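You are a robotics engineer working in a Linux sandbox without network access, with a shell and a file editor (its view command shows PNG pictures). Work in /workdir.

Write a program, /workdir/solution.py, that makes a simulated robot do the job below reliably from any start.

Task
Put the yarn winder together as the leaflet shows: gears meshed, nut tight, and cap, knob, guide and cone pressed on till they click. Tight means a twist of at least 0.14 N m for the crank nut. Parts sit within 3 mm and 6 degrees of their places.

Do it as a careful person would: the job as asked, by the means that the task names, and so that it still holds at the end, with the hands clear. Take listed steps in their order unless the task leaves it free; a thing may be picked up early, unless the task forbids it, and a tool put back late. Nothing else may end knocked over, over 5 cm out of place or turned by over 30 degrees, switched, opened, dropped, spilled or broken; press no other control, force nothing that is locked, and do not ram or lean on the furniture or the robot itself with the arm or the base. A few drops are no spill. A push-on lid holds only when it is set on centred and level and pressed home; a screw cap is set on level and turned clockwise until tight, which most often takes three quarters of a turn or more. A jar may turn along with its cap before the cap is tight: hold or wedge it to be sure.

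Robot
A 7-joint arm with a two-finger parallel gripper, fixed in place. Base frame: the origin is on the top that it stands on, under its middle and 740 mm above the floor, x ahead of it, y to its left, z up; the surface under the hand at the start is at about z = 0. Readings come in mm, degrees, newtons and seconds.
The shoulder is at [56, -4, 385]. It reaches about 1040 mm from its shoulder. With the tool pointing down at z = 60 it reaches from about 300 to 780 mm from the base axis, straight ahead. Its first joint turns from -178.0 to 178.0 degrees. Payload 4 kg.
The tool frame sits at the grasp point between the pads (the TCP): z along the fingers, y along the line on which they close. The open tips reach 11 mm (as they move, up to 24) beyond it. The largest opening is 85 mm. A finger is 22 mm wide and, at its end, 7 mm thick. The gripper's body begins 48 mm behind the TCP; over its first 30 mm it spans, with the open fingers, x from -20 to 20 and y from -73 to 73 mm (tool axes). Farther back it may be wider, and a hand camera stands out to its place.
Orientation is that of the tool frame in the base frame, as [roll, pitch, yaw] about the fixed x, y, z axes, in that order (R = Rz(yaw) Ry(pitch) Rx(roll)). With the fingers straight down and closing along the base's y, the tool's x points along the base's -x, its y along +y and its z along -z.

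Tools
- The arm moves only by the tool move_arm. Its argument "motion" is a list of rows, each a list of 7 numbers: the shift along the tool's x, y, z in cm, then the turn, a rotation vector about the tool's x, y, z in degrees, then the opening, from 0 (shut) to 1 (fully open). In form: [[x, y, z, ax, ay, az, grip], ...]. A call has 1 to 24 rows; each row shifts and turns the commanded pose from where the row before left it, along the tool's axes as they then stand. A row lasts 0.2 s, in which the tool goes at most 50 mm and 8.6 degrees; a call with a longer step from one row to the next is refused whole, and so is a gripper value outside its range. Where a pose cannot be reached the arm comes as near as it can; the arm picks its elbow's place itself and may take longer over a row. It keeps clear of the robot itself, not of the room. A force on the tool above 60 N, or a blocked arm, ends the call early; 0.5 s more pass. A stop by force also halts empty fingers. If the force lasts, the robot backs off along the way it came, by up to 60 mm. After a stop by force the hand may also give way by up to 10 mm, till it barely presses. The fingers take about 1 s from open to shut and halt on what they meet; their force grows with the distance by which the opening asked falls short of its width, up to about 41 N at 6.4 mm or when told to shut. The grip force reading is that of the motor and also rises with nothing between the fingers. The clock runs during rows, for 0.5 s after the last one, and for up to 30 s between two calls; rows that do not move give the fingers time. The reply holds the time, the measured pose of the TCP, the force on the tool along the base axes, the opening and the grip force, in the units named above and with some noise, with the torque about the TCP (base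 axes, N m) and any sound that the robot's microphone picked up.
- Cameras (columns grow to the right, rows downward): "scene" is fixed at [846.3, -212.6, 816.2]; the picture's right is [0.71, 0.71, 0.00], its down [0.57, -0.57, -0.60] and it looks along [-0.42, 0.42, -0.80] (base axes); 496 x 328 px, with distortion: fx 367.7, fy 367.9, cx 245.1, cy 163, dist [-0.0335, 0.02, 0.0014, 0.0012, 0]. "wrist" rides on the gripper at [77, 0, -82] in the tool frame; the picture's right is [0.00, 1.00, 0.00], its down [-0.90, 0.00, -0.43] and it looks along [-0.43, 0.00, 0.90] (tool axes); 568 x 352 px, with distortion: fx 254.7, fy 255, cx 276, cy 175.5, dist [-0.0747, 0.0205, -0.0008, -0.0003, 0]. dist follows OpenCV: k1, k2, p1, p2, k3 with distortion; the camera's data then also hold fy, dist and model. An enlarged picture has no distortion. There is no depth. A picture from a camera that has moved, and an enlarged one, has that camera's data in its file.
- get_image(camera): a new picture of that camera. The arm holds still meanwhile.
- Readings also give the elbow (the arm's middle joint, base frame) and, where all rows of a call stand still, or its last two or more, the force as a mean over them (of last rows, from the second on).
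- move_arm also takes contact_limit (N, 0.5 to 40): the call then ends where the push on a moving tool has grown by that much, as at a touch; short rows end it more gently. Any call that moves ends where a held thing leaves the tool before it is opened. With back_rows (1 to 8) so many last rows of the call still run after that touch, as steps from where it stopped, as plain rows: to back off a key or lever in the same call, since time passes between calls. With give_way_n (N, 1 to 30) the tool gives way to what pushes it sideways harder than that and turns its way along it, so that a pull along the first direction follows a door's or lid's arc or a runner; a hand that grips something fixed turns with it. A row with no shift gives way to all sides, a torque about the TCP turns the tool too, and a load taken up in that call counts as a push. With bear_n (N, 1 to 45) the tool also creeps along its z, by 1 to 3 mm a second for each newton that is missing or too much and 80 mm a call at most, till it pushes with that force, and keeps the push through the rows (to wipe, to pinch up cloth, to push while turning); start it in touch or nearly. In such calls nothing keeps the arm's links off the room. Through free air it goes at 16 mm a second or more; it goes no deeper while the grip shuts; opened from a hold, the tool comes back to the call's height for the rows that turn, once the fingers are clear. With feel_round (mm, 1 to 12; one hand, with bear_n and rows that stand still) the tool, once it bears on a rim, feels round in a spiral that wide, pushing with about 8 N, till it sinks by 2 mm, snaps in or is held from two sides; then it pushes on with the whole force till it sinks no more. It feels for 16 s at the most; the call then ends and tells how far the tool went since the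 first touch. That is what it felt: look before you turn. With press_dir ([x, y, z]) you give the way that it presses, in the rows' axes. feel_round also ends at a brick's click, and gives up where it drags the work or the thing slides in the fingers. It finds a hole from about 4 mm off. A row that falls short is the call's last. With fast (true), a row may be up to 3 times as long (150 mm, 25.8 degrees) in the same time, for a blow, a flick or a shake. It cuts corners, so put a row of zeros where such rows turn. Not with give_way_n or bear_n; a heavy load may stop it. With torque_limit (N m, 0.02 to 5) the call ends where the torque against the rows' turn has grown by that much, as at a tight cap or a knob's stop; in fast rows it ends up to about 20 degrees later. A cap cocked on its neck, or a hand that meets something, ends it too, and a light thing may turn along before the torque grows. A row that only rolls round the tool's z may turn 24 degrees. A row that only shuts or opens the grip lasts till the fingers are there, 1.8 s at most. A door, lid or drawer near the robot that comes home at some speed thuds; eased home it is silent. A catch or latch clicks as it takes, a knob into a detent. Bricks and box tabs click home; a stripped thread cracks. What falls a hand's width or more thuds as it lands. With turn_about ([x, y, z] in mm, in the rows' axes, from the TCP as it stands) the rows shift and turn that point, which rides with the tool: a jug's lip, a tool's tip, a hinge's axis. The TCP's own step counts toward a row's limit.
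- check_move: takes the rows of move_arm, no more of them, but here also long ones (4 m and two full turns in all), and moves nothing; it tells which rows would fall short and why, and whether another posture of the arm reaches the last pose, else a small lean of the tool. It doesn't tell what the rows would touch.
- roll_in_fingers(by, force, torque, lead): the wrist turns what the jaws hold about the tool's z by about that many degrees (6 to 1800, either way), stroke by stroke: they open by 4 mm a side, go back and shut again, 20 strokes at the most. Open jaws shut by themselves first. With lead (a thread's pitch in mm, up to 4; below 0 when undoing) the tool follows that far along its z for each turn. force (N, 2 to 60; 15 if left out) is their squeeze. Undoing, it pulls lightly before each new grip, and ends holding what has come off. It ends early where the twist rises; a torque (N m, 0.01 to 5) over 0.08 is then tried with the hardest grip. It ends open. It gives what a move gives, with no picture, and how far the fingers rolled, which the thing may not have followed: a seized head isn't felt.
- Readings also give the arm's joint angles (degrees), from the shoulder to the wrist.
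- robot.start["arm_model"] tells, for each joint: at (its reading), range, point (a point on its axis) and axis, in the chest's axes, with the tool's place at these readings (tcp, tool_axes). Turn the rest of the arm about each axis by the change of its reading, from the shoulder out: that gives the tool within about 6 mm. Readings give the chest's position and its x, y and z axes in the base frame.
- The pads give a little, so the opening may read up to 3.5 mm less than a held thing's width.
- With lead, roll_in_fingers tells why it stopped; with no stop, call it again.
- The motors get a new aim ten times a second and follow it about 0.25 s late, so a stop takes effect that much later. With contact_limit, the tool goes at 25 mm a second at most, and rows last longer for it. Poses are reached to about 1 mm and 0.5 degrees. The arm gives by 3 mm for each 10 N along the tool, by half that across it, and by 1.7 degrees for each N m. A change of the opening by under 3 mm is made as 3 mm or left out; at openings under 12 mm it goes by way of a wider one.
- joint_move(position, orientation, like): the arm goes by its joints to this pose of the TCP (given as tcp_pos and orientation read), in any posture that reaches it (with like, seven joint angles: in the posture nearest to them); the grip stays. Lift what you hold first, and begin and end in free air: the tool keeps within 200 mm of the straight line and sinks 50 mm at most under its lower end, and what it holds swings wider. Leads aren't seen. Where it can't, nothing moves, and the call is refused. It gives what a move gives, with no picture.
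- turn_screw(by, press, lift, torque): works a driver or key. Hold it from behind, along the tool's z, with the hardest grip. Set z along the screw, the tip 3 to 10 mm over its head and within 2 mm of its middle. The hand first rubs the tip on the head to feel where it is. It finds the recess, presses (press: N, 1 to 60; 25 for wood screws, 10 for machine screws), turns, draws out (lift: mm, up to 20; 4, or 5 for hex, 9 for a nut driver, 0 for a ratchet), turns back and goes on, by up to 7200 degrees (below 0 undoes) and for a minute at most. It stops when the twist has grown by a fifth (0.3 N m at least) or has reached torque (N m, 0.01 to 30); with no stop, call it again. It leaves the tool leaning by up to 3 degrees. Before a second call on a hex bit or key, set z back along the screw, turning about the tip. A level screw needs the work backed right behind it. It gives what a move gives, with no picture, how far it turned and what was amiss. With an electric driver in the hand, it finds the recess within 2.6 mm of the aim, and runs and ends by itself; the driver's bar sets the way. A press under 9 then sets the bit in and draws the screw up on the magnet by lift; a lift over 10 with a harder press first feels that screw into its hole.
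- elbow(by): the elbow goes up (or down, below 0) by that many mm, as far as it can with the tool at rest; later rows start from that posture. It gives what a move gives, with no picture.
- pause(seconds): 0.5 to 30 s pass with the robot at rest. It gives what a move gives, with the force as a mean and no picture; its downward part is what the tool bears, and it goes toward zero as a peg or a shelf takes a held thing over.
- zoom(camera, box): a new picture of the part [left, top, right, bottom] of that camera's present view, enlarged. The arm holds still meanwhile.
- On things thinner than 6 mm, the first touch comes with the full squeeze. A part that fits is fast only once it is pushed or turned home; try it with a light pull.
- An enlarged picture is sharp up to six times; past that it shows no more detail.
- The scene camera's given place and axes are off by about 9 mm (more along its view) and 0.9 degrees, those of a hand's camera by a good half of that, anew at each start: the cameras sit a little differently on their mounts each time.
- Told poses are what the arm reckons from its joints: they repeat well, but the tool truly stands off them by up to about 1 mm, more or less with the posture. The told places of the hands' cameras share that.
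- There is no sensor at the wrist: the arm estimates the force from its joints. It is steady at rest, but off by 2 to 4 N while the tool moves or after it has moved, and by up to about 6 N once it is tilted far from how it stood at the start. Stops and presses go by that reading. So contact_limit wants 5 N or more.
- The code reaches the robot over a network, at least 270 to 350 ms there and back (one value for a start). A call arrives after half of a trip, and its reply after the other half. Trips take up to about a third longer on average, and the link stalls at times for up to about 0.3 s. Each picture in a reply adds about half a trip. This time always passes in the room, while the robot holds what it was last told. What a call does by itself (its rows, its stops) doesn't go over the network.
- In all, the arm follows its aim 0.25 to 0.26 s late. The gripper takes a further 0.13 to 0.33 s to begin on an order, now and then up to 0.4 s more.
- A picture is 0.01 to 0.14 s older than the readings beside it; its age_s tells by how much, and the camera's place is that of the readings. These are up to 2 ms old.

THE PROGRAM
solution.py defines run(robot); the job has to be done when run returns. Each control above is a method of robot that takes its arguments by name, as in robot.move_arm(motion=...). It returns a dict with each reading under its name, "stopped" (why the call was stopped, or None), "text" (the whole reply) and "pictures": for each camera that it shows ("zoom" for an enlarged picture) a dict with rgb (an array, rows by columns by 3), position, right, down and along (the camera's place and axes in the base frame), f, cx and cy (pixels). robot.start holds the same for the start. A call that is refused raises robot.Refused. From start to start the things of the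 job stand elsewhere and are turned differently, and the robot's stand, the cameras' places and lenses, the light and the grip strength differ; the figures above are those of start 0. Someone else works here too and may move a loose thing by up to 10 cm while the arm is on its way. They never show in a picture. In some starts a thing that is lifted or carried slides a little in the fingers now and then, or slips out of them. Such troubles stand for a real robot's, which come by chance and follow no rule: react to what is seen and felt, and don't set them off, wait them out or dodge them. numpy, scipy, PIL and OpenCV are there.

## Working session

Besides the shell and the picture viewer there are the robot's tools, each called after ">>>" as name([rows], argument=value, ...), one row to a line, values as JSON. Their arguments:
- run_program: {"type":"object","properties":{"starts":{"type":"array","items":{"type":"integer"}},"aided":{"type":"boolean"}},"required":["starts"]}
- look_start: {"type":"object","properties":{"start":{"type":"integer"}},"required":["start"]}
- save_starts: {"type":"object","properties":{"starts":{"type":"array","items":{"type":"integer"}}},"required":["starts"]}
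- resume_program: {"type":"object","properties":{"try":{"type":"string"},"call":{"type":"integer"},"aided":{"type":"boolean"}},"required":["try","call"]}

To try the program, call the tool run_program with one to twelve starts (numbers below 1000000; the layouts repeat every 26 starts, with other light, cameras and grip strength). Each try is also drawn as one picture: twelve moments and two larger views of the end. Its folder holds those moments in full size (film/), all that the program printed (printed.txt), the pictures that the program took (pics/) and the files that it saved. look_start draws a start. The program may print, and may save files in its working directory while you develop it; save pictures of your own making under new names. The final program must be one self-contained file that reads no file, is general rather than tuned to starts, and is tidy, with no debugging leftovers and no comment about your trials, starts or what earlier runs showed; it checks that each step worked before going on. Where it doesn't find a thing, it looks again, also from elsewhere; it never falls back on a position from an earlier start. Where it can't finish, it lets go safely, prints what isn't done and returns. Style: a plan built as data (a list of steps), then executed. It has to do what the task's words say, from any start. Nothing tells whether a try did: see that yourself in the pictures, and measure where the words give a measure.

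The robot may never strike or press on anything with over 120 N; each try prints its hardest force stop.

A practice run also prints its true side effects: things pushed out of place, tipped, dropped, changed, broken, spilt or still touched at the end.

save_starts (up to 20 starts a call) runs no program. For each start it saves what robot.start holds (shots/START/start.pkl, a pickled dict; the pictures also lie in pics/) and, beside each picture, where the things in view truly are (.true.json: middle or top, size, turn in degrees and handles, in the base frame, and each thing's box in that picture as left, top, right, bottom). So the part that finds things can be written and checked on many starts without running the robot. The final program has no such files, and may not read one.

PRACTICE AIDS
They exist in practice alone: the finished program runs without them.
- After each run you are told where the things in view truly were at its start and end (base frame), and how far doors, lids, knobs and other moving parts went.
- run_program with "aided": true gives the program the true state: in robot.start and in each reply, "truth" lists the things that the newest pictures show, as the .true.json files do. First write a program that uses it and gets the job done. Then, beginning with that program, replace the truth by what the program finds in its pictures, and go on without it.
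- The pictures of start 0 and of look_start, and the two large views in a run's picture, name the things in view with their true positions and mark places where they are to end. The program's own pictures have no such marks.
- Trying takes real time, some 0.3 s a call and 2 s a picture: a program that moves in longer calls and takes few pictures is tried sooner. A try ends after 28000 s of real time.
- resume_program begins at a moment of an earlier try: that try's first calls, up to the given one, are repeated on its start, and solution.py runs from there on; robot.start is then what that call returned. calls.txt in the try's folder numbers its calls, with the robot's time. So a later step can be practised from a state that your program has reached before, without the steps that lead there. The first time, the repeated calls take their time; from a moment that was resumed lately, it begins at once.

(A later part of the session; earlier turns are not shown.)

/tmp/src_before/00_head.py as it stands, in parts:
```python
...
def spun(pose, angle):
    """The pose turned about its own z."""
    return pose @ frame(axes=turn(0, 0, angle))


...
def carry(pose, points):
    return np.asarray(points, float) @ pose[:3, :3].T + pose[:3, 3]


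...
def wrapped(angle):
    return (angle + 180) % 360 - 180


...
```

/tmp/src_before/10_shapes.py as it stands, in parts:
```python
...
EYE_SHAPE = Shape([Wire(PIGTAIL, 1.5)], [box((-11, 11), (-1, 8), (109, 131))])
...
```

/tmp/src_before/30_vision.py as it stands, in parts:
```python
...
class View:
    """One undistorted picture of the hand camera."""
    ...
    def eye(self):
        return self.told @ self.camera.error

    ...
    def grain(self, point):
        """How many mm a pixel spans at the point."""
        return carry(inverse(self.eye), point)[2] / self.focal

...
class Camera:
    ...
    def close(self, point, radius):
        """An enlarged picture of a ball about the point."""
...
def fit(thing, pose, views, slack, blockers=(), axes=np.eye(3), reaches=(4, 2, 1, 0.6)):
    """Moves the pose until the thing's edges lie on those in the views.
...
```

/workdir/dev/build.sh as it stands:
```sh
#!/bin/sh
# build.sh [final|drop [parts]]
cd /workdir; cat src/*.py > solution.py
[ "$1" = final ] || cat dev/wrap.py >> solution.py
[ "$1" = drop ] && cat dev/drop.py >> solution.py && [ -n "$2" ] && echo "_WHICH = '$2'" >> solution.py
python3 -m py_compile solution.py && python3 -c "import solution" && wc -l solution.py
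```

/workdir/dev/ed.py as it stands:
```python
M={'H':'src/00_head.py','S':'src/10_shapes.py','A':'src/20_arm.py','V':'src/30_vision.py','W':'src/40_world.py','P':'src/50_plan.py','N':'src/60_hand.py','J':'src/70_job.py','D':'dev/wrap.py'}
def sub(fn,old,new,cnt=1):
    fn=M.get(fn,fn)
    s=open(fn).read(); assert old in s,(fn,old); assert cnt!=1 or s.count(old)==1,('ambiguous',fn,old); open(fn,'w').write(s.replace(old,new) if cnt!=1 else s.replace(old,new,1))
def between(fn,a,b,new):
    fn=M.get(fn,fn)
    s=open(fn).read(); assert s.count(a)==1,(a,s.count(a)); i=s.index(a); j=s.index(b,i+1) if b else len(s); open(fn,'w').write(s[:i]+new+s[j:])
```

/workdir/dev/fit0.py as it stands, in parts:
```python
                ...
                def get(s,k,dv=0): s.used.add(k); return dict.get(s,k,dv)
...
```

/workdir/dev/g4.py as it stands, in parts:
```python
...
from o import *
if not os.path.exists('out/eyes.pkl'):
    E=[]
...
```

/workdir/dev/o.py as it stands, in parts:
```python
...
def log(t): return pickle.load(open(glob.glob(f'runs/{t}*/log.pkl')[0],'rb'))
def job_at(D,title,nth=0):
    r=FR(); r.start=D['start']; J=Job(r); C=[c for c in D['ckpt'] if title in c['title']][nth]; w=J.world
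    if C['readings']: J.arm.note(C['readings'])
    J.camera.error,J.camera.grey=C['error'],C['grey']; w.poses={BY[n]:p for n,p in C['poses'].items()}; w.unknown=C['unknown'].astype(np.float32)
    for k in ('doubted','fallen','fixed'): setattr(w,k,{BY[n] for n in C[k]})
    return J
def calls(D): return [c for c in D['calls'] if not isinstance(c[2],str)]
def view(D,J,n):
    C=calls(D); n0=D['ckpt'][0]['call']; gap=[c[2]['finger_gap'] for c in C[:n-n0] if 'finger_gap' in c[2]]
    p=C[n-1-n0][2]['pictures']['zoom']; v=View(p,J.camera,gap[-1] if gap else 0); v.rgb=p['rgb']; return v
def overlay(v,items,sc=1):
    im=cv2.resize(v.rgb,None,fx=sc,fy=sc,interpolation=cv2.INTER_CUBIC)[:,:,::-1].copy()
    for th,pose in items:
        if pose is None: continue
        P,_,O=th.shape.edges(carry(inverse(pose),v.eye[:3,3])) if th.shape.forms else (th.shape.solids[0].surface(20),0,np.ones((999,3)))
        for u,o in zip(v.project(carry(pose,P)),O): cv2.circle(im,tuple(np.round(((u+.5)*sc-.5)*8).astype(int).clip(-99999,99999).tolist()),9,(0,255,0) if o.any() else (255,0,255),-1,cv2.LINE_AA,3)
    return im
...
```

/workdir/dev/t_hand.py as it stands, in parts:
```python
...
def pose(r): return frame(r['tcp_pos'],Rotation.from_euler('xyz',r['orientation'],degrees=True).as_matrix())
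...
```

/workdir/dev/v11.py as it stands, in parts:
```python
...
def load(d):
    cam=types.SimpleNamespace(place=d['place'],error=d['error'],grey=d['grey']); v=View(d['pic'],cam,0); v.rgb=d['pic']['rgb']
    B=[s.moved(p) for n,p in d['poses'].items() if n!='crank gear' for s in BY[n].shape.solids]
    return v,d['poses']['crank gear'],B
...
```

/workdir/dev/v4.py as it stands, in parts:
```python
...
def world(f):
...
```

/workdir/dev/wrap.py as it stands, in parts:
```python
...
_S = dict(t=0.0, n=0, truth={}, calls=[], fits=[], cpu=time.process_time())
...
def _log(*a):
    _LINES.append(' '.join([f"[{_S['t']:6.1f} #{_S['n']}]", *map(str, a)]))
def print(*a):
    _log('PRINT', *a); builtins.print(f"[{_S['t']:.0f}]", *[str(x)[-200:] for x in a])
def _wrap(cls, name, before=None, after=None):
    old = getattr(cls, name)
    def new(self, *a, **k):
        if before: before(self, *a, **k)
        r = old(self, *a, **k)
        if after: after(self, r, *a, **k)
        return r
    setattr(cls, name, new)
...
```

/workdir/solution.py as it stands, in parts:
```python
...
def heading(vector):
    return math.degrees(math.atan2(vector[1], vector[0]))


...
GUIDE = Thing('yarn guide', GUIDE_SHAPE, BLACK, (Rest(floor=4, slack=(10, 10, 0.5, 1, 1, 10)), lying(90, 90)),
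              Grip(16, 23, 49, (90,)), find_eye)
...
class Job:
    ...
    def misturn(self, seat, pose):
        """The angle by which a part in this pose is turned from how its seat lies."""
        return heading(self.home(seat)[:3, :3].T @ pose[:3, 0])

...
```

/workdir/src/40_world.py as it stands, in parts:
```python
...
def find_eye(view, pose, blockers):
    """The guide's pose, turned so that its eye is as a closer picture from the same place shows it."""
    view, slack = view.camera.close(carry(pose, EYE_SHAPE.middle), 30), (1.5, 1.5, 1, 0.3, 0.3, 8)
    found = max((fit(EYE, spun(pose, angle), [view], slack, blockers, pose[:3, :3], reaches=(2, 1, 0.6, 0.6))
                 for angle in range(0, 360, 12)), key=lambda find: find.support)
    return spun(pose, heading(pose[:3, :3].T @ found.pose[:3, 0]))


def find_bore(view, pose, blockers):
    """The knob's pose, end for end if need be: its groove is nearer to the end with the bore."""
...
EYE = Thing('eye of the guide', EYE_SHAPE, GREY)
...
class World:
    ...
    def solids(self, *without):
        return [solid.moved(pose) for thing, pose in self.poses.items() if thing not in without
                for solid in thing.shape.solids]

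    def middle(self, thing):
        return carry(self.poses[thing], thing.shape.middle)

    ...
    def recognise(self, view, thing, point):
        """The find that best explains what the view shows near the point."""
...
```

View /workdir/runs/040_start1004/film.png

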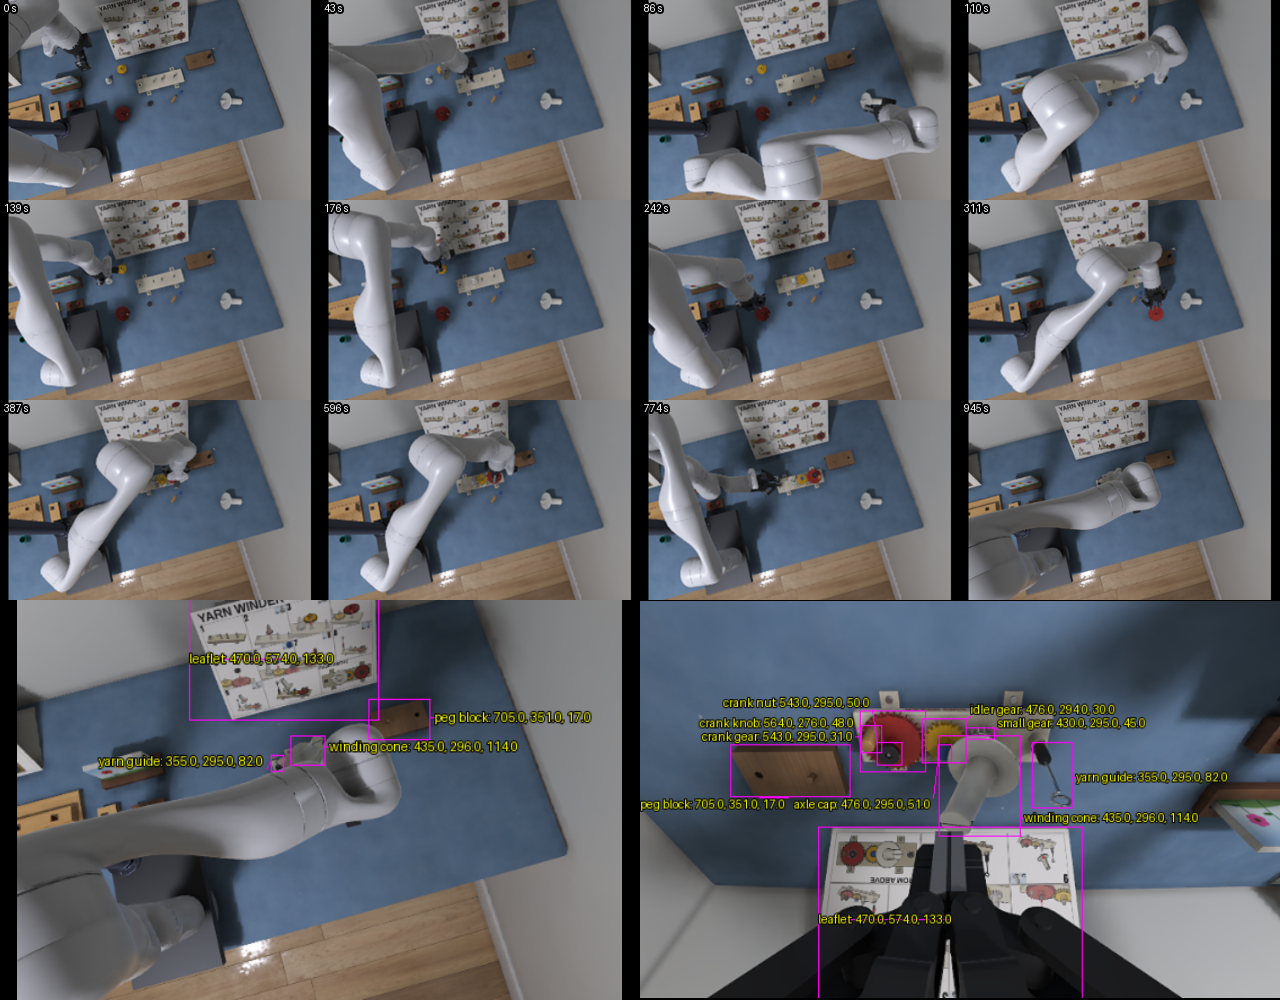

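```bash
cd /workdir && sed -n 262,290p runs/040_start1004/calls.txt | tr '\n' ';'; ls runs/040_start1004/pics | tail -30 | tr '\n' ' '; dev/build.sh && cat >> solution.py <<'E'
_eye = find_eye
def _eye2(view, pose, blockers):
    r = _eye(view, pose, blockers); _log('EYE', round(heading(r[:3, 0]), 1), _S['truth'].get('yarn guide', {}).get('turn')); return r
object.__setattr__(GUIDE, 'settle', _eye2)
_wrap(Job, 'align', before=lambda s, seat, idle: _log('ALIGN misturn', round(s.misturn(seat, s.hand.load_pose), 1)))
_STOP = 'guide'
E
python3 -c "import solution"
```

```text
262 715.1 s joint_move;263 717.3 s joint_move;264 718.6 s move_arm;265 719.9 s move_arm;266 722.7 s move_arm;267 724.3 s move_arm;268 726.0 s move_arm;269 727.6 s move_arm;270 729.3 s move_arm;271 731.0 s move_arm;272 732.9 s move_arm;273 735.2 s move_arm;274 737.7 s joint_move;275 740.7 s joint_move;276 742.5 s move_arm;277 742.9 s zoom;278 743.6 s zoom;279 746.2 s zoom;280 750.7 s joint_move;281 754.5 s joint_move;282 758.0 s joint_move;283 759.8 s move_arm;284 760.2 s zoom;285 761.6 s move_arm;286 764.1 s move_arm;287 765.8 s move_arm;288 767.4 s move_arm;289 768.7 s move_arm;290 771.4 s joint_move;272_zoom.json 272_zoom.png 290_zoom.json 290_zoom.png 293_zoom.json 293_zoom.png 294_zoom.json 294_zoom.png 298_zoom.json 298_zoom.png 319_zoom.json 319_zoom.png 320_zoom.json 320_zoom.png 321_zoom.json 321_zoom.png 326_zoom.json 326_zoom.png 352_zoom.json 352_zoom.png 353_zoom.json 353_zoom.png 358_zoom.json 358_zoom.png 375_zoom.json 375_zoom.png 376_zoom.json 376_zoom.png 379_zoom.json 379_zoom.png 2146 solution.py
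```

>>> run_program(starts=[1004], aided=true)

```text
start 1004: the program ran to its end; ended at 972 s after 369 calls; force stops 0; side effects: none; picture: runs/041_start1004/film.png
truly, at the start (base frame, mm): small gear middle [196.0, 367.0, 27.0], turned -177.0 degrees; idler gear middle [280.0, 415.0, 12.0], turned -166.0 degrees; crank gear middle [227.0, 176.0, 13.0], turned -24.0 degrees; crank nut middle [380.0, 188.0, 8.0], turned 136.0 degrees; axle cap middle [554.0, 205.0, 8.0], turned 95.0 degrees; crank knob middle [509.0, 180.0, 9.0], turned 42.0 degrees; yarn guide middle [754.0, 352.0, 69.0], turned 0.0 degrees; winding cone middle [791.0, 95.0, 36.0], turned 90.0 degrees; flower painting middle [-35.0, 405.0, 60.0], turned 0.0 degrees; ledge peg middle [19.0, 285.0, 25.0], turned 0.0 degrees; ledge peg middle [-29.0, 285.0, 25.0], turned 0.0 degrees; peg stand middle [-5.0, 285.0, 13.0], turned 0.0 degrees; slotted block middle [-35.0, 405.0, 10.0], turned 0.0 degrees; leaflet middle [470.0, 574.0, 133.0], turned 0.0 degrees
truly, at the end (base frame, mm): small gear middle [430.0, 295.0, 45.0], turned 173.0 degrees; idler gear middle [475.0, 295.0, 30.0], turned -171.0 degrees; crank gear middle [543.0, 295.0, 31.0], turned -32.0 degrees; crank nut middle [543.0, 295.0, 50.0], turned 122.0 degrees; axle cap middle [476.0, 295.0, 51.0], turned 36.0 degrees; crank knob middle [567.0, 280.0, 48.0], turned -56.0 degrees; yarn guide middle [355.0, 295.0, 82.0], turned 1.0 degrees; winding cone middle [791.0, 95.0, 36.0], turned 90.0 degrees; peg block middle [705.0, 351.0, 17.0], turned 0.0 degrees; leaflet middle [470.0, 574.0, 133.0], turned 0.0 degrees
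[252] mesh the crank gear: the crank gear slipped out of the fingers
[738] press in the guide: the yarn guide slipped out of the fingers
END 972
```

```bash
cd /workdir && grep -E "EYE|ALIGN|yarn guide" runs/041_start1004/log.txt | cut -c1-190; cat runs/040_start1004/pics/320_zoom.json | tr -d ' \n'; echo; cat > dev/g7.py <<'E'
import sys; sys.path.insert(0,'dev')
from o import *
import json
D=log('041_start1004'); J=job_at(D,'guide',0); W=J.world
def pic(n):
    p=json.load(open(f'runs/040_start1004/pics/{n}_zoom.json')); p=p.get('camera',p) if isinstance(p.get('camera'),dict) else p
    p['rgb']=cv2.imread(f'runs/040_start1004/pics/{n}_zoom.png')[:,:,::-1].copy(); return p
def V(n,gap):
    p=pic(n); v=View(p,J.camera,gap); v.rgb=p['rgb']; return v
v1,v2,v3=V(319,0),V(320,0),V(326,25)
J.camera.close=lambda p,r: v2
W.doubted.add(GUIDE)
r=W.recognise(v1,GUIDE,W.middle(GUIDE)); print('heading',heading(r.pose[:3,0]),r.score)
m=fit(GUIDE,r.pose,[v3],(2,2,.5,1.5,1.5,3),W.solids(GUIDE)); print('measure',heading(m.pose[:3,0]),m.score)
for a in range(-24,25,6):
    f=fit(EYE,spun(r.pose,a),[v2],(1.5,1.5,1,.3,.3,8),[],r.pose[:3,:3],reaches=(2,1,.6,.6)); print(a,round(heading(f.pose[:3,0]),1),round(f.support,1))
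mont([overlay(v1,[(GUIDE,r.pose)]),overlay(v2,[(EYE,r.pose)]),overlay(v3,[(GUIDE,m.pose)]),v2.rgb[:,:,::-1]],2,'out/a.png')
E
OMP_NUM_THREADS=1 python3 dev/g7.py
```

```text
[  77.8 #34] recognise yarn guide [655.3 350.4  69.5] s=0.04 sup=-27 at [654.8 351.   69.5] tilt 0.1 err [-99.2  -1.    0.5] ttilt 0
[ 114.3 #53] look for yarn guide [705.3 349.1  16.2] 340
[ 126.9 #60] EYE 1.3 None
[ 126.9 #60] recognise yarn guide [754.8 351.2  69.2] s=0.44 sup=33 at [755.7 353.5  69.3] tilt 0.6 err [1.7 1.5 0.3] ttilt 0
[ 700.9 #249] inspect yarn guide
[ 700.9 #249] look for yarn guide [755.7 353.5  69.3] 230.0
[ 710.0 #255] EYE 2.1 None
[ 710.0 #255] recognise yarn guide [755.7 353.5  69.3] s=0.57 sup=52 at [756.3 351.6  69.2] tilt 1.3 err [ 2.3 -0.4  0.2] ttilt 0
[ 710.0 #256] TAKE yarn guide cost 4 width 16 tilts 54 54 to [355.7 294.8  16.7] hold [ -0.  -13.2  56.2]
[ 722.5 #260] measure yarn guide s=0.46 sup=35 at [755.1 352.   69.2] tilt 0.6 err [1.1 0.  0.2] ttilt 0 moved [-1.18, 0.42, -0.04] [0.8 1.  0.1]
[ 738.1 #267] PRINT press in the guide: the yarn guide slipped out of the fingers
[ 738.1 #267] inspect yarn guide
[ 738.1 #267] look for yarn guide [674.3 193.8   0. ] 340
[ 742.8 #272] EYE 178.6 None
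[ 742.8 #272] recognise yarn guide [718.3 236.   38.5] s=0.45 sup=39 at [730.1 245.3   7.9] tilt 89.3 err [ 1.1 -0.7 -0.1] ttilt 90
[ 742.8 #272] look for yarn guide [730.1 245.3   7.9] 230.0
[ 752.7 #276] EYE 179.8 None
[ 752.7 #276] recognise yarn guide [730.1 245.3   7.9] s=0.40 sup=30 at [729.1 245.7   7.8] tilt 88.8 err [ 0.1 -0.3 -0.2] ttilt 90
[ 752.7 #277] TAKE yarn guide cost 102 width 16 tilts 3 0 to [595.3  27.5  10. ] hold [17.6 10.2 34. ]
[ 766.4 #280] measure yarn guide s=0.40 sup=29 at [729.1 245.4   7.8] tilt 88.5 err [ 0.1 -0.6 -0.2] ttilt 90 moved [0.02, -0.37, -0.0] [ 0.2 -0.  -0.2]
[ 790.9 #293] inspect yarn guide
[ 790.9 #293] look for yarn guide [584.2  92.1   7.5] 230.0
[ 803.6 #298] EYE 7.3 None
[ 803.6 #298] recognise yarn guide [584.2  92.1   7.5] s=0.41 sup=33 at [586.7  93.6   7.4] tilt 90.1 err [ 1.7  0.6 -0.6] ttilt 90
[ 803.6 #299] TAKE yarn guide cost 77 width 16 tilts 19 72 to [355.7 294.8  16.7] hold [-20.  -11.6  41. ]
[ 818.5 #303] measure yarn guide s=0.35 sup=21 at [586.9  93.9   7.5] tilt 90.9 err [ 1.9  0.9 -0.5] ttilt 90 moved [0.24, 0.31, 0.06] [-0.9 -0.1 -0.5]
[ 853.7 #317] look for yarn guide [355.7 294.8  82.2] 230.0
[ 872.3 #323] EYE 92.9 None
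[ 872.3 #323] recognise yarn guide [355.7 294.8  82.2] s=0.37 sup=22 at [356.9 294.6  85.4] tilt 0.3 err [1.9 0.6 2.4] ttilt 0
[ 881.0 #326] measure yarn guide s=0.35 sup=18 at [355.5 294.9  82.2] tilt 0.7 err [ 0.5  0.9 -0.8] ttilt 0 moved [-0.15, 0.14, -0.02] [0.2 0.7 0. ]
[ 897.2 #333] look for yarn guide [355.7 294.8  82.2] 230.0
[ 902.3 #337] EYE 22.6 None
[ 902.3 #337] recognise yarn guide [355.7 294.8  82.2] s=0.53 sup=47 at [354.4 297.1  85.5] tilt 0.7 err [0.4 2.1 2.5] ttilt 0
[ 910.5 #340] measure yarn guide s=0.53 sup=42 at [355.2 294.6  82.2] tilt 0.3 err [ 1.2 -0.4 -0.8] ttilt 0 moved [-0.46, -0.21, -0.04] [ 0.2 -0.2 -0. ]
[ 924.1 #347] look for yarn guide [355.7 294.8  82.2] 230.0
[ 930.2 #351] EYE -1.3 None
[ 930.2 #351] recognise yarn guide [355.7 294.8  82.2] s=0.45 sup=32 at [354.5 294.7  82.2] tilt 0.5 err [ 0.5 -0.3 -0.8] ttilt 0
[ 944.9 #355] measure yarn guide s=0.54 sup=44 at [355.9 293.6  82.2] tilt 0.6 err [ 1.9 -1.4 -0.8] ttilt 0 moved [0.21, -1.21, 0.03] [ 0.5 -0.4  0. ]
{"position":[640.7,353.0,268.0],"right":[0.0004,1.0,-0.0035],"down":[0.76,0.002,0.65],"along":[0.65,-0.0029,-0.76],"f":1044.8,"cx":273.3,"cy":225.1,"age_s":0.039}
heading -4.59760515773768 0.5709329480151124
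measure -4.603732910576949 0.6317975012215711
-24 -22.3 6.4
-18 -22.0 6.7
-12 -15.0 10.9
-6 -4.5 25.8
0 -2.2 25.2
6 2.8 24.9
12 3.2 24.9
18 15.9 16.9
24 16.7 15.9
```

View /workdir/out/a.png

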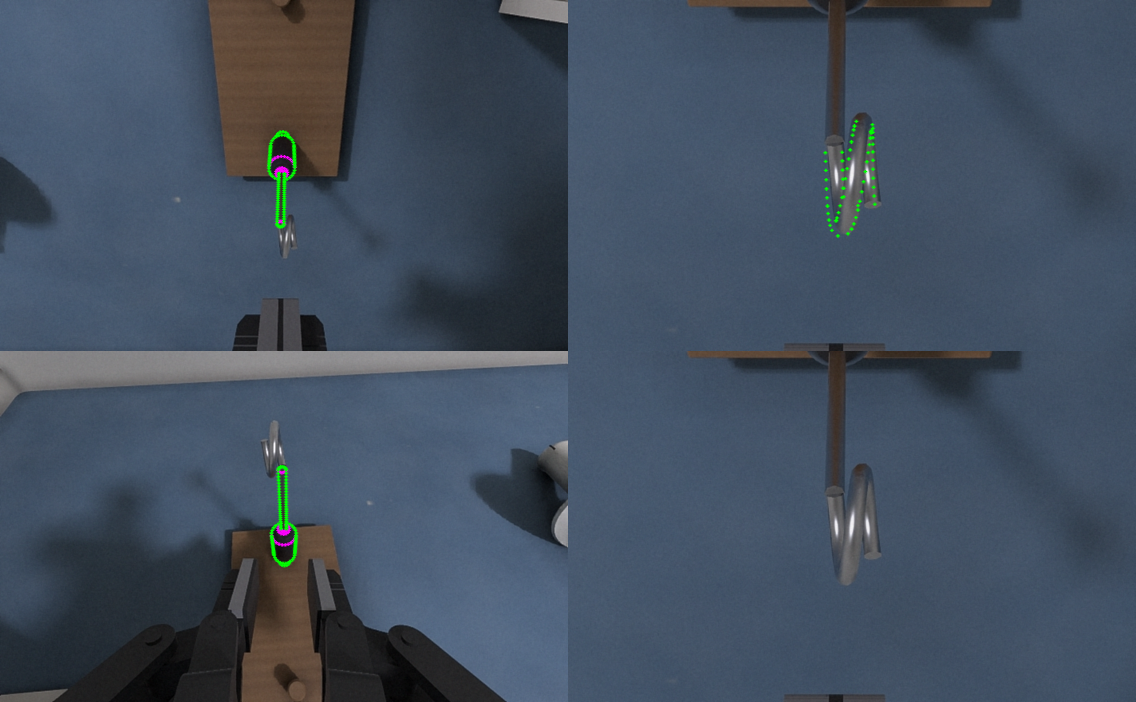

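```bash
cd /workdir && cat > dev/g8.py <<'E'
# collect eye views with truth
import sys; sys.path.insert(0,'dev')
from o import *
import json
out=[]
for f in sorted(glob.glob('runs/03[5789]_*/log.pkl')+glob.glob('runs/041_*/log.pkl')):
    D=pickle.load(open(f,'rb')); C=calls(D); J=job_at(D,'',-1)
    L=open(f.replace('.pkl','.txt')).read().split('\n')
    mea={int(l.split('#')[1].split(']')[0]) for l in L if 'measure yarn' in l}
    for n,nm,pose,score,err in D['fits']:
        if nm!='yarn guide' or n in mea or score<0.3: continue
        if C[n][0]!='zoom': continue
        tr=[t for c in C[:n+1] for t in c[2].get('truth') or [] if t['name']==nm]
        if not tr: continue
        t=tr[-1]
        if not out: print(t)
        if t['tilt']>20: continue
        gap=[c[2]['finger_gap'] for c in C[:n] if 'finger_gap' in c[2]][-1]
        out.append(dict(run=f.split('/')[1],n=n,pic=C[n][2]['pictures']['zoom'],gap=gap,pose=pose,err=err,grey=J.camera.grey,place=J.camera.place,true=[v for k,v in t.items() if 'turn' in k or 'yaw' in k][0]))
D=log('041_start1004'); J=job_at(D,'guide',0)
p=json.load(open('runs/040_start1004/pics/320_zoom.json')); p['rgb']=cv2.imread('runs/040_start1004/pics/320_zoom.png')[:,:,::-1].copy()
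def V(n):
    q=json.load(open(f'runs/040_start1004/pics/{n}_zoom.json')); q['rgb']=cv2.imread(f'runs/040_start1004/pics/{n}_zoom.png')[:,:,::-1].copy(); return View(q,J.camera,0)
J.camera.close=lambda a,r: V(320); J.world.doubted.add(GUIDE)
r=J.world.recognise(V(319),GUIDE,J.world.middle(GUIDE))
out.append(dict(run='040_1004',n=0,pic=p,gap=0,pose=r.pose,err=J.camera.error,grey=J.camera.grey,place=J.camera.place,true=0.0))
pickle.dump(out,open('out/eyes.pkl','wb')); print(len(out))
E
OMP_NUM_THREADS=1 python3 dev/g8.py
cat > dev/g9.py <<'E'
import sys; sys.path.insert(0,'dev')
from o import *
from types import SimpleNamespace as NS
E=pickle.load(open('out/eyes.pkl','rb'))
def one(e):
    v=View(e['pic'],NS(place=e['place'],error=e['err'],grey=e['grey']),e['gap']); pose=e['pose']; slack=(1.5,1.5,1,.3,.3,8)
    rng=np.random.default_rng(e['n']); pose=spun(pose,rng.uniform(0,12))
    F=lambda a: fit(EYE,spun(pose,a),[v],slack,[],pose[:3,:3],reaches=(2,1,.6,.6))
    ang=lambda f: heading(pose[:3,:3].T@f.pose[:3,0]); err=lambda a: wrapped(heading(spun(pose,a)[:3,0])-e['true'])
    A=[F(a) for a in range(0,360,12)]; b=max(A,key=lambda f:f.support); a0=ang(b)
    res=[err(a0)]
    def soft(S,T):
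        d=np.array([wrapped(ang(f)-a0) for f in S]); w=np.exp((np.array([f.support for f in S])-b.support)/T)*(abs(d)<20); return err(a0+d@w/w.sum())
    res+=[soft(A,2),soft(A,4)]
    B=[F(a0+k) for k in range(-12,13,3)]
    res+=[err(ang(max(B,key=lambda f:f.support))),soft(B,2),soft(B,4)]
    az=wrapped(heading(v.eye[:3,3]-pose[:3,3])-e['true'])
    return e['run'],e['n'],az,b.support,res,v.grain(carry(pose,EYE_SHAPE.middle))
from multiprocessing import Pool
with Pool(2) as P: R=P.map(one,E)
for r in R: print(r[0][-8:],r[1],f'az {r[2]:.0f} sup {r[3]:.0f} grain {r[5]:.2f}',np.round(r[4],1))
X=np.array([r[4] for r in R]); X=X[abs(X[:,0])<20]; print('rms',np.sqrt((X**2).mean(0)),'max',abs(X).max(0),'mean',X.mean(0))
E
OMP_NUM_THREADS=1 timeout 500 python3 dev/g9.py
```

```text
{'name': 'yarn guide', 'centre': [765.0, 263.0, 69.0], 'size': [22.0, 17.0, 131.0], 'yaw': -17.0, 'tilt': 0, 'foot_top_z': [4.0, 135.0]}
56
start188 311 az -163 sup 20 grain 0.80 [-1.8 -0.1  0.1 -0.7  0.8  1. ]
start189 260 az 55 sup 30 grain 0.73 [ 0.8 -0.1 -0.2 -1.  -0.6 -0.5]
start190 50 az -89 sup -inf grain 0.18 [ 3.1  nan  nan -8.9  nan  nan]
start190 305 az -161 sup 26 grain 0.79 [0.9 1.5 1.3 1.7 1.5 1.5]
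start191 303 az 152 sup 26 grain 0.76 [ 0.1 -1.5 -3.6 -1.  -0.3 -0.8]
start206 39 az -157 sup -inf grain 0.18 [-165.8    nan    nan -177.8    nan    nan]
start206 292 az 178 sup 29 grain 0.74 [-1.5 -1.6 -1.  -2.2 -1.2 -1. ]
start207 41 az -147 sup 42 grain 0.17 [-2.6 -2.4 -2.3 -2.2 -2.4 -2.4]
start207 224 az -156 sup 32 grain 0.17 [ 0.3 -0.5 -0.9  0.4 -0.4 -0.3]
start207 250 az -11 sup 37 grain 0.17 [-1.7 -1.4 -1.2 -1.5 -1.4 -1.2]
start207 264 az 92 sup 49 grain 0.17 [-1.2 -0.1  0.2 -1.3 -0.5 -0.4]
start208 53 az 155 sup 28 grain 0.19 [-4.4 -2.4 -1.6 -4.8 -3.7 -3.5]
start208 231 az -91 sup 42 grain 0.19 [-0.9 -0.5 -0.4 -0.7 -0.3 -0.3]
start208 259 az -61 sup 37 grain 0.17 [ 0.2 -0.2 -0.2  0.4 -0.1 -0.1]
start208 273 az 81 sup 44 grain 0.17 [0.8 1.5 1.5 1.3 1.5 1.5]
start209 50 az -128 sup 34 grain 0.18 [-0.5 -0.2 -0.   0.  -0.2 -0.1]
start209 253 az 176 sup 26 grain 0.17 [-3.  -0.7  0.5  2.9  0.1  0.2]
start209 279 az -87 sup 44 grain 0.17 [-0.1 -0.1 -0.2  0.  -0.1 -0.2]
start209 293 az 63 sup 43 grain 0.17 [-0.6 -0.3 -0.1 -0.9 -0.2 -0.1]
start213 53 az -134 sup 37 grain 0.18 [ 0.2 -0.2 -0.2 -0.1 -0.2 -0.2]
start213 248 az 168 sup 33 grain 0.17 [1.1 0.8 0.8 0.4 0.8 0.9]
start213 275 az -105 sup 49 grain 0.17 [-0.3  0.   0.   0.3  0.   0. ]
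start213 289 az 62 sup 44 grain 0.17 [-1.3 -1.4 -1.4 -1.8 -1.3 -1.3]
start214 56 az -90 sup 43 grain 0.18 [-0.3 -0.5 -0.3  0.  -0.2 -0.2]
start214 213 az -163 sup 34 grain 0.17 [1.5 0.7 0.7 1.4 0.9 0.7]
start214 241 az 15 sup 42 grain 0.17 [0.4 0.3 0.1 0.5 0.2 0. ]
start214 255 az 3 sup 32 grain 0.17 [ 0.1 -0.1 -0.1 -0.1 -0.1 -0. ]
start215 52 az -159 sup 12 grain 0.18 [-1.7  1.2  2.6  4.9  2.5  1.1]
start215 254 az 55 sup 42 grain 0.17 [-0.7 -1.3 -1.5 -0.7 -1.1 -1.1]
start215 280 az 75 sup 23 grain 0.17 [2.5 1.6 1.2 2.5 1.9 1.6]
start215 295 az 110 sup 47 grain 0.17 [1.9 1.3 1.  1.6 1.5 1.4]
start216 46 az -112 sup 28 grain 0.18 [ 0.2 -0.2  0.4  0.1  0.2  0.3]
start216 235 az -165 sup 24 grain 0.17 [ 2.3  0.4 -0.4  2.3  1.3  0.8]
start216 276 az -70 sup 37 grain 0.17 [-0.1  0.1  0.1  0.1 -0.  -0. ]
start221 45 az 168 sup 12 grain 0.18 [ 3.9  0.2 -0.4  3.6  3.   3. ]
start221 262 az -100 sup 45 grain 0.19 [0.1 0.1 0.1 0.2 0.3 0.3]
start221 287 az 55 sup 49 grain 0.17 [-0.2 -0.2 -0.  -0.2 -0.2 -0.2]
start221 301 az 76 sup 45 grain 0.17 [2.2 0.6 0.6 1.8 1.  1. ]
start222 43 az -137 sup 38 grain 0.18 [0.7 0.2 0.2 0.8 0.3 0.3]
start222 223 az 144 sup 31 grain 0.17 [ 0.3 -0.5 -0.9  0.1 -0.9 -1.3]
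start222 251 az -108 sup 51 grain 0.17 [-0.1  0.3  0.3  0.3  0.4  0.4]
start222 265 az 66 sup 49 grain 0.17 [-1.1 -1.2 -1.3 -0.7 -1.2 -1.2]
start229 43 az 121 sup 36 grain 0.18 [2.  1.2 0.7 1.1 0.6 0.5]
start229 251 az 102 sup 37 grain 0.17 [1.6 0.7 0.4 1.6 0.8 0.6]
start229 279 az -103 sup 47 grain 0.17 [0.5 0.5 0.5 0.4 0.5 0.5]
start229 295 az -132 sup 40 grain 0.17 [1.8 1.3 1.1 1.9 0.9 0.8]
start192 50 az -101 sup 43 grain 0.18 [ 0.1 -0.3 -0.3 -0.2 -0.3 -0.3]
start192 255 az 156 sup 31 grain 0.19 [ 1.2  0.7  0.1  0.8  0.4 -0. ]
start231 45 az 170 sup -inf grain 0.20 [ 6.7  nan  nan -5.3  nan  nan]
start236 52 az -154 sup 18 grain 0.19 [-0.8 -0.1  1.  -0.3 -0.2 -0. ]
tart1004 59 az -107 sup 40 grain 0.18 [0.6 0.6 0.7 1.3 0.8 0.8]
tart1004 254 az 178 sup 28 grain 0.17 [2.3 0.9 0.9 2.2 0.5 0.4]
tart1004 322 az 66 sup 7 grain 0.17 [-116.  -115.  -115.2 -115.7 -115.8 -115.5]
tart1004 336 az 86 sup 48 grain 0.17 [ 0.3  0.2  0.1 -0.1  0.2  0.3]
tart1004 350 az 31 sup 35 grain 0.17 [ 0.4  0.1 -0.1  0.8  0.4  0.4]
040_1004 0 az 178 sup 26 grain 0.17 [-4.4 -1.8 -1.5  0.1 -0.9 -0.9]
rms [1.86  nan  nan 2.1   nan  nan] max [6.67  nan  nan 8.86  nan  nan] mean [0.22  nan  nan 0.06  nan  nan]/workdir/dev/g9.py:13: RuntimeWarning: invalid value encountered in subtract
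  d=np.array([wrapped(ang(f)-a0) for f in S]); w=np.exp((np.array([f.support for f in S])-b.support)/T)*(abs(d)<20); return err(a0+d@w/w.sum())
```

```bash
cd /workdir && python3 - <<'E'
import sys; sys.path.insert(0,'dev')
from ed import *
between('W','def find_eye(','def find_bore(','''def find_eye(view, pose, blockers):
    """The guide's pose, turned so that its eye is as a closer picture from the same place shows it.

    The glints on the wire allow several fits, so they are averaged by their support.
    """
    view, slack = view.camera.close(carry(pose, EYE_SHAPE.middle), 30), (1.5, 1.5, 1, 0.3, 0.3, 8)
    finds = [fit(EYE, spun(pose, angle), [view], slack, blockers, pose[:3, :3], reaches=(2, 1, 0.6, 0.6))
             for angle in range(0, 360, 12)]
    facing = sum(find.pose[:3, 0] * math.exp(find.support / 2) for find in finds)
    return spun(pose, heading(facing @ pose[:3, :3]))


''')
E
cat > dev/g10.py <<'E'
import sys; sys.path.insert(0,'dev')
from o import *
from types import SimpleNamespace as NS
E=pickle.load(open('out/eyes.pkl','rb'))
def one(e):
    cam=NS(place=e['place'],error=e['err'],grey=e['grey']); v=View(e['pic'],cam,e['gap']); cam.close=lambda a,b: v
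    return e['run'],e['n'],[wrapped(heading(find_eye(v,spun(e['pose'],k),[])[:3,0])-e['true']) for k in (0,4,8)]
from multiprocessing import Pool
with Pool(2) as P: R=P.map(one,[e for e in E if not e['run'].startswith('035')])
X=np.array([r[2] for r in R]); print(len(X),'nan',np.isnan(X).sum())
for r in R:
    if np.abs(r[2]).max()>2.3: print(r[0],r[1],np.round(r[2],1))
good=abs(X).max(1)<6; print('rms',np.sqrt((X[good]**2).mean()))
E
OMP_NUM_THREADS=1 timeout 500 python3 dev/g10.py; for s in 1001 1005; do ls runs/040_start$s/pics | wc -l; done
```

```text
49 nan 0
037_start207 41 [-2.4 -2.5 -2.5]
037_start208 53 [-2.8 -3.4 -2.4]
037_start215 52 [3.2 3.2 3.6]
039_start231 45 [-0.2  3.8  7.8]
041_start1004 322 [-51.4 -49.4 -56.1]
rms 1.0679879283683837
162
154
```

```bash
cd /workdir && dev/build.sh final && awk 'length > 120 {print FILENAME": "FNR}' solution.py; grep -c "_wrap\|pickle" solution.py; cp solution.py /tmp/final_v2.py; md5sum solution.py
```

```text
2044 solution.py
0
5d9901d534ce19af019d105ba5306b8a  solution.py
```

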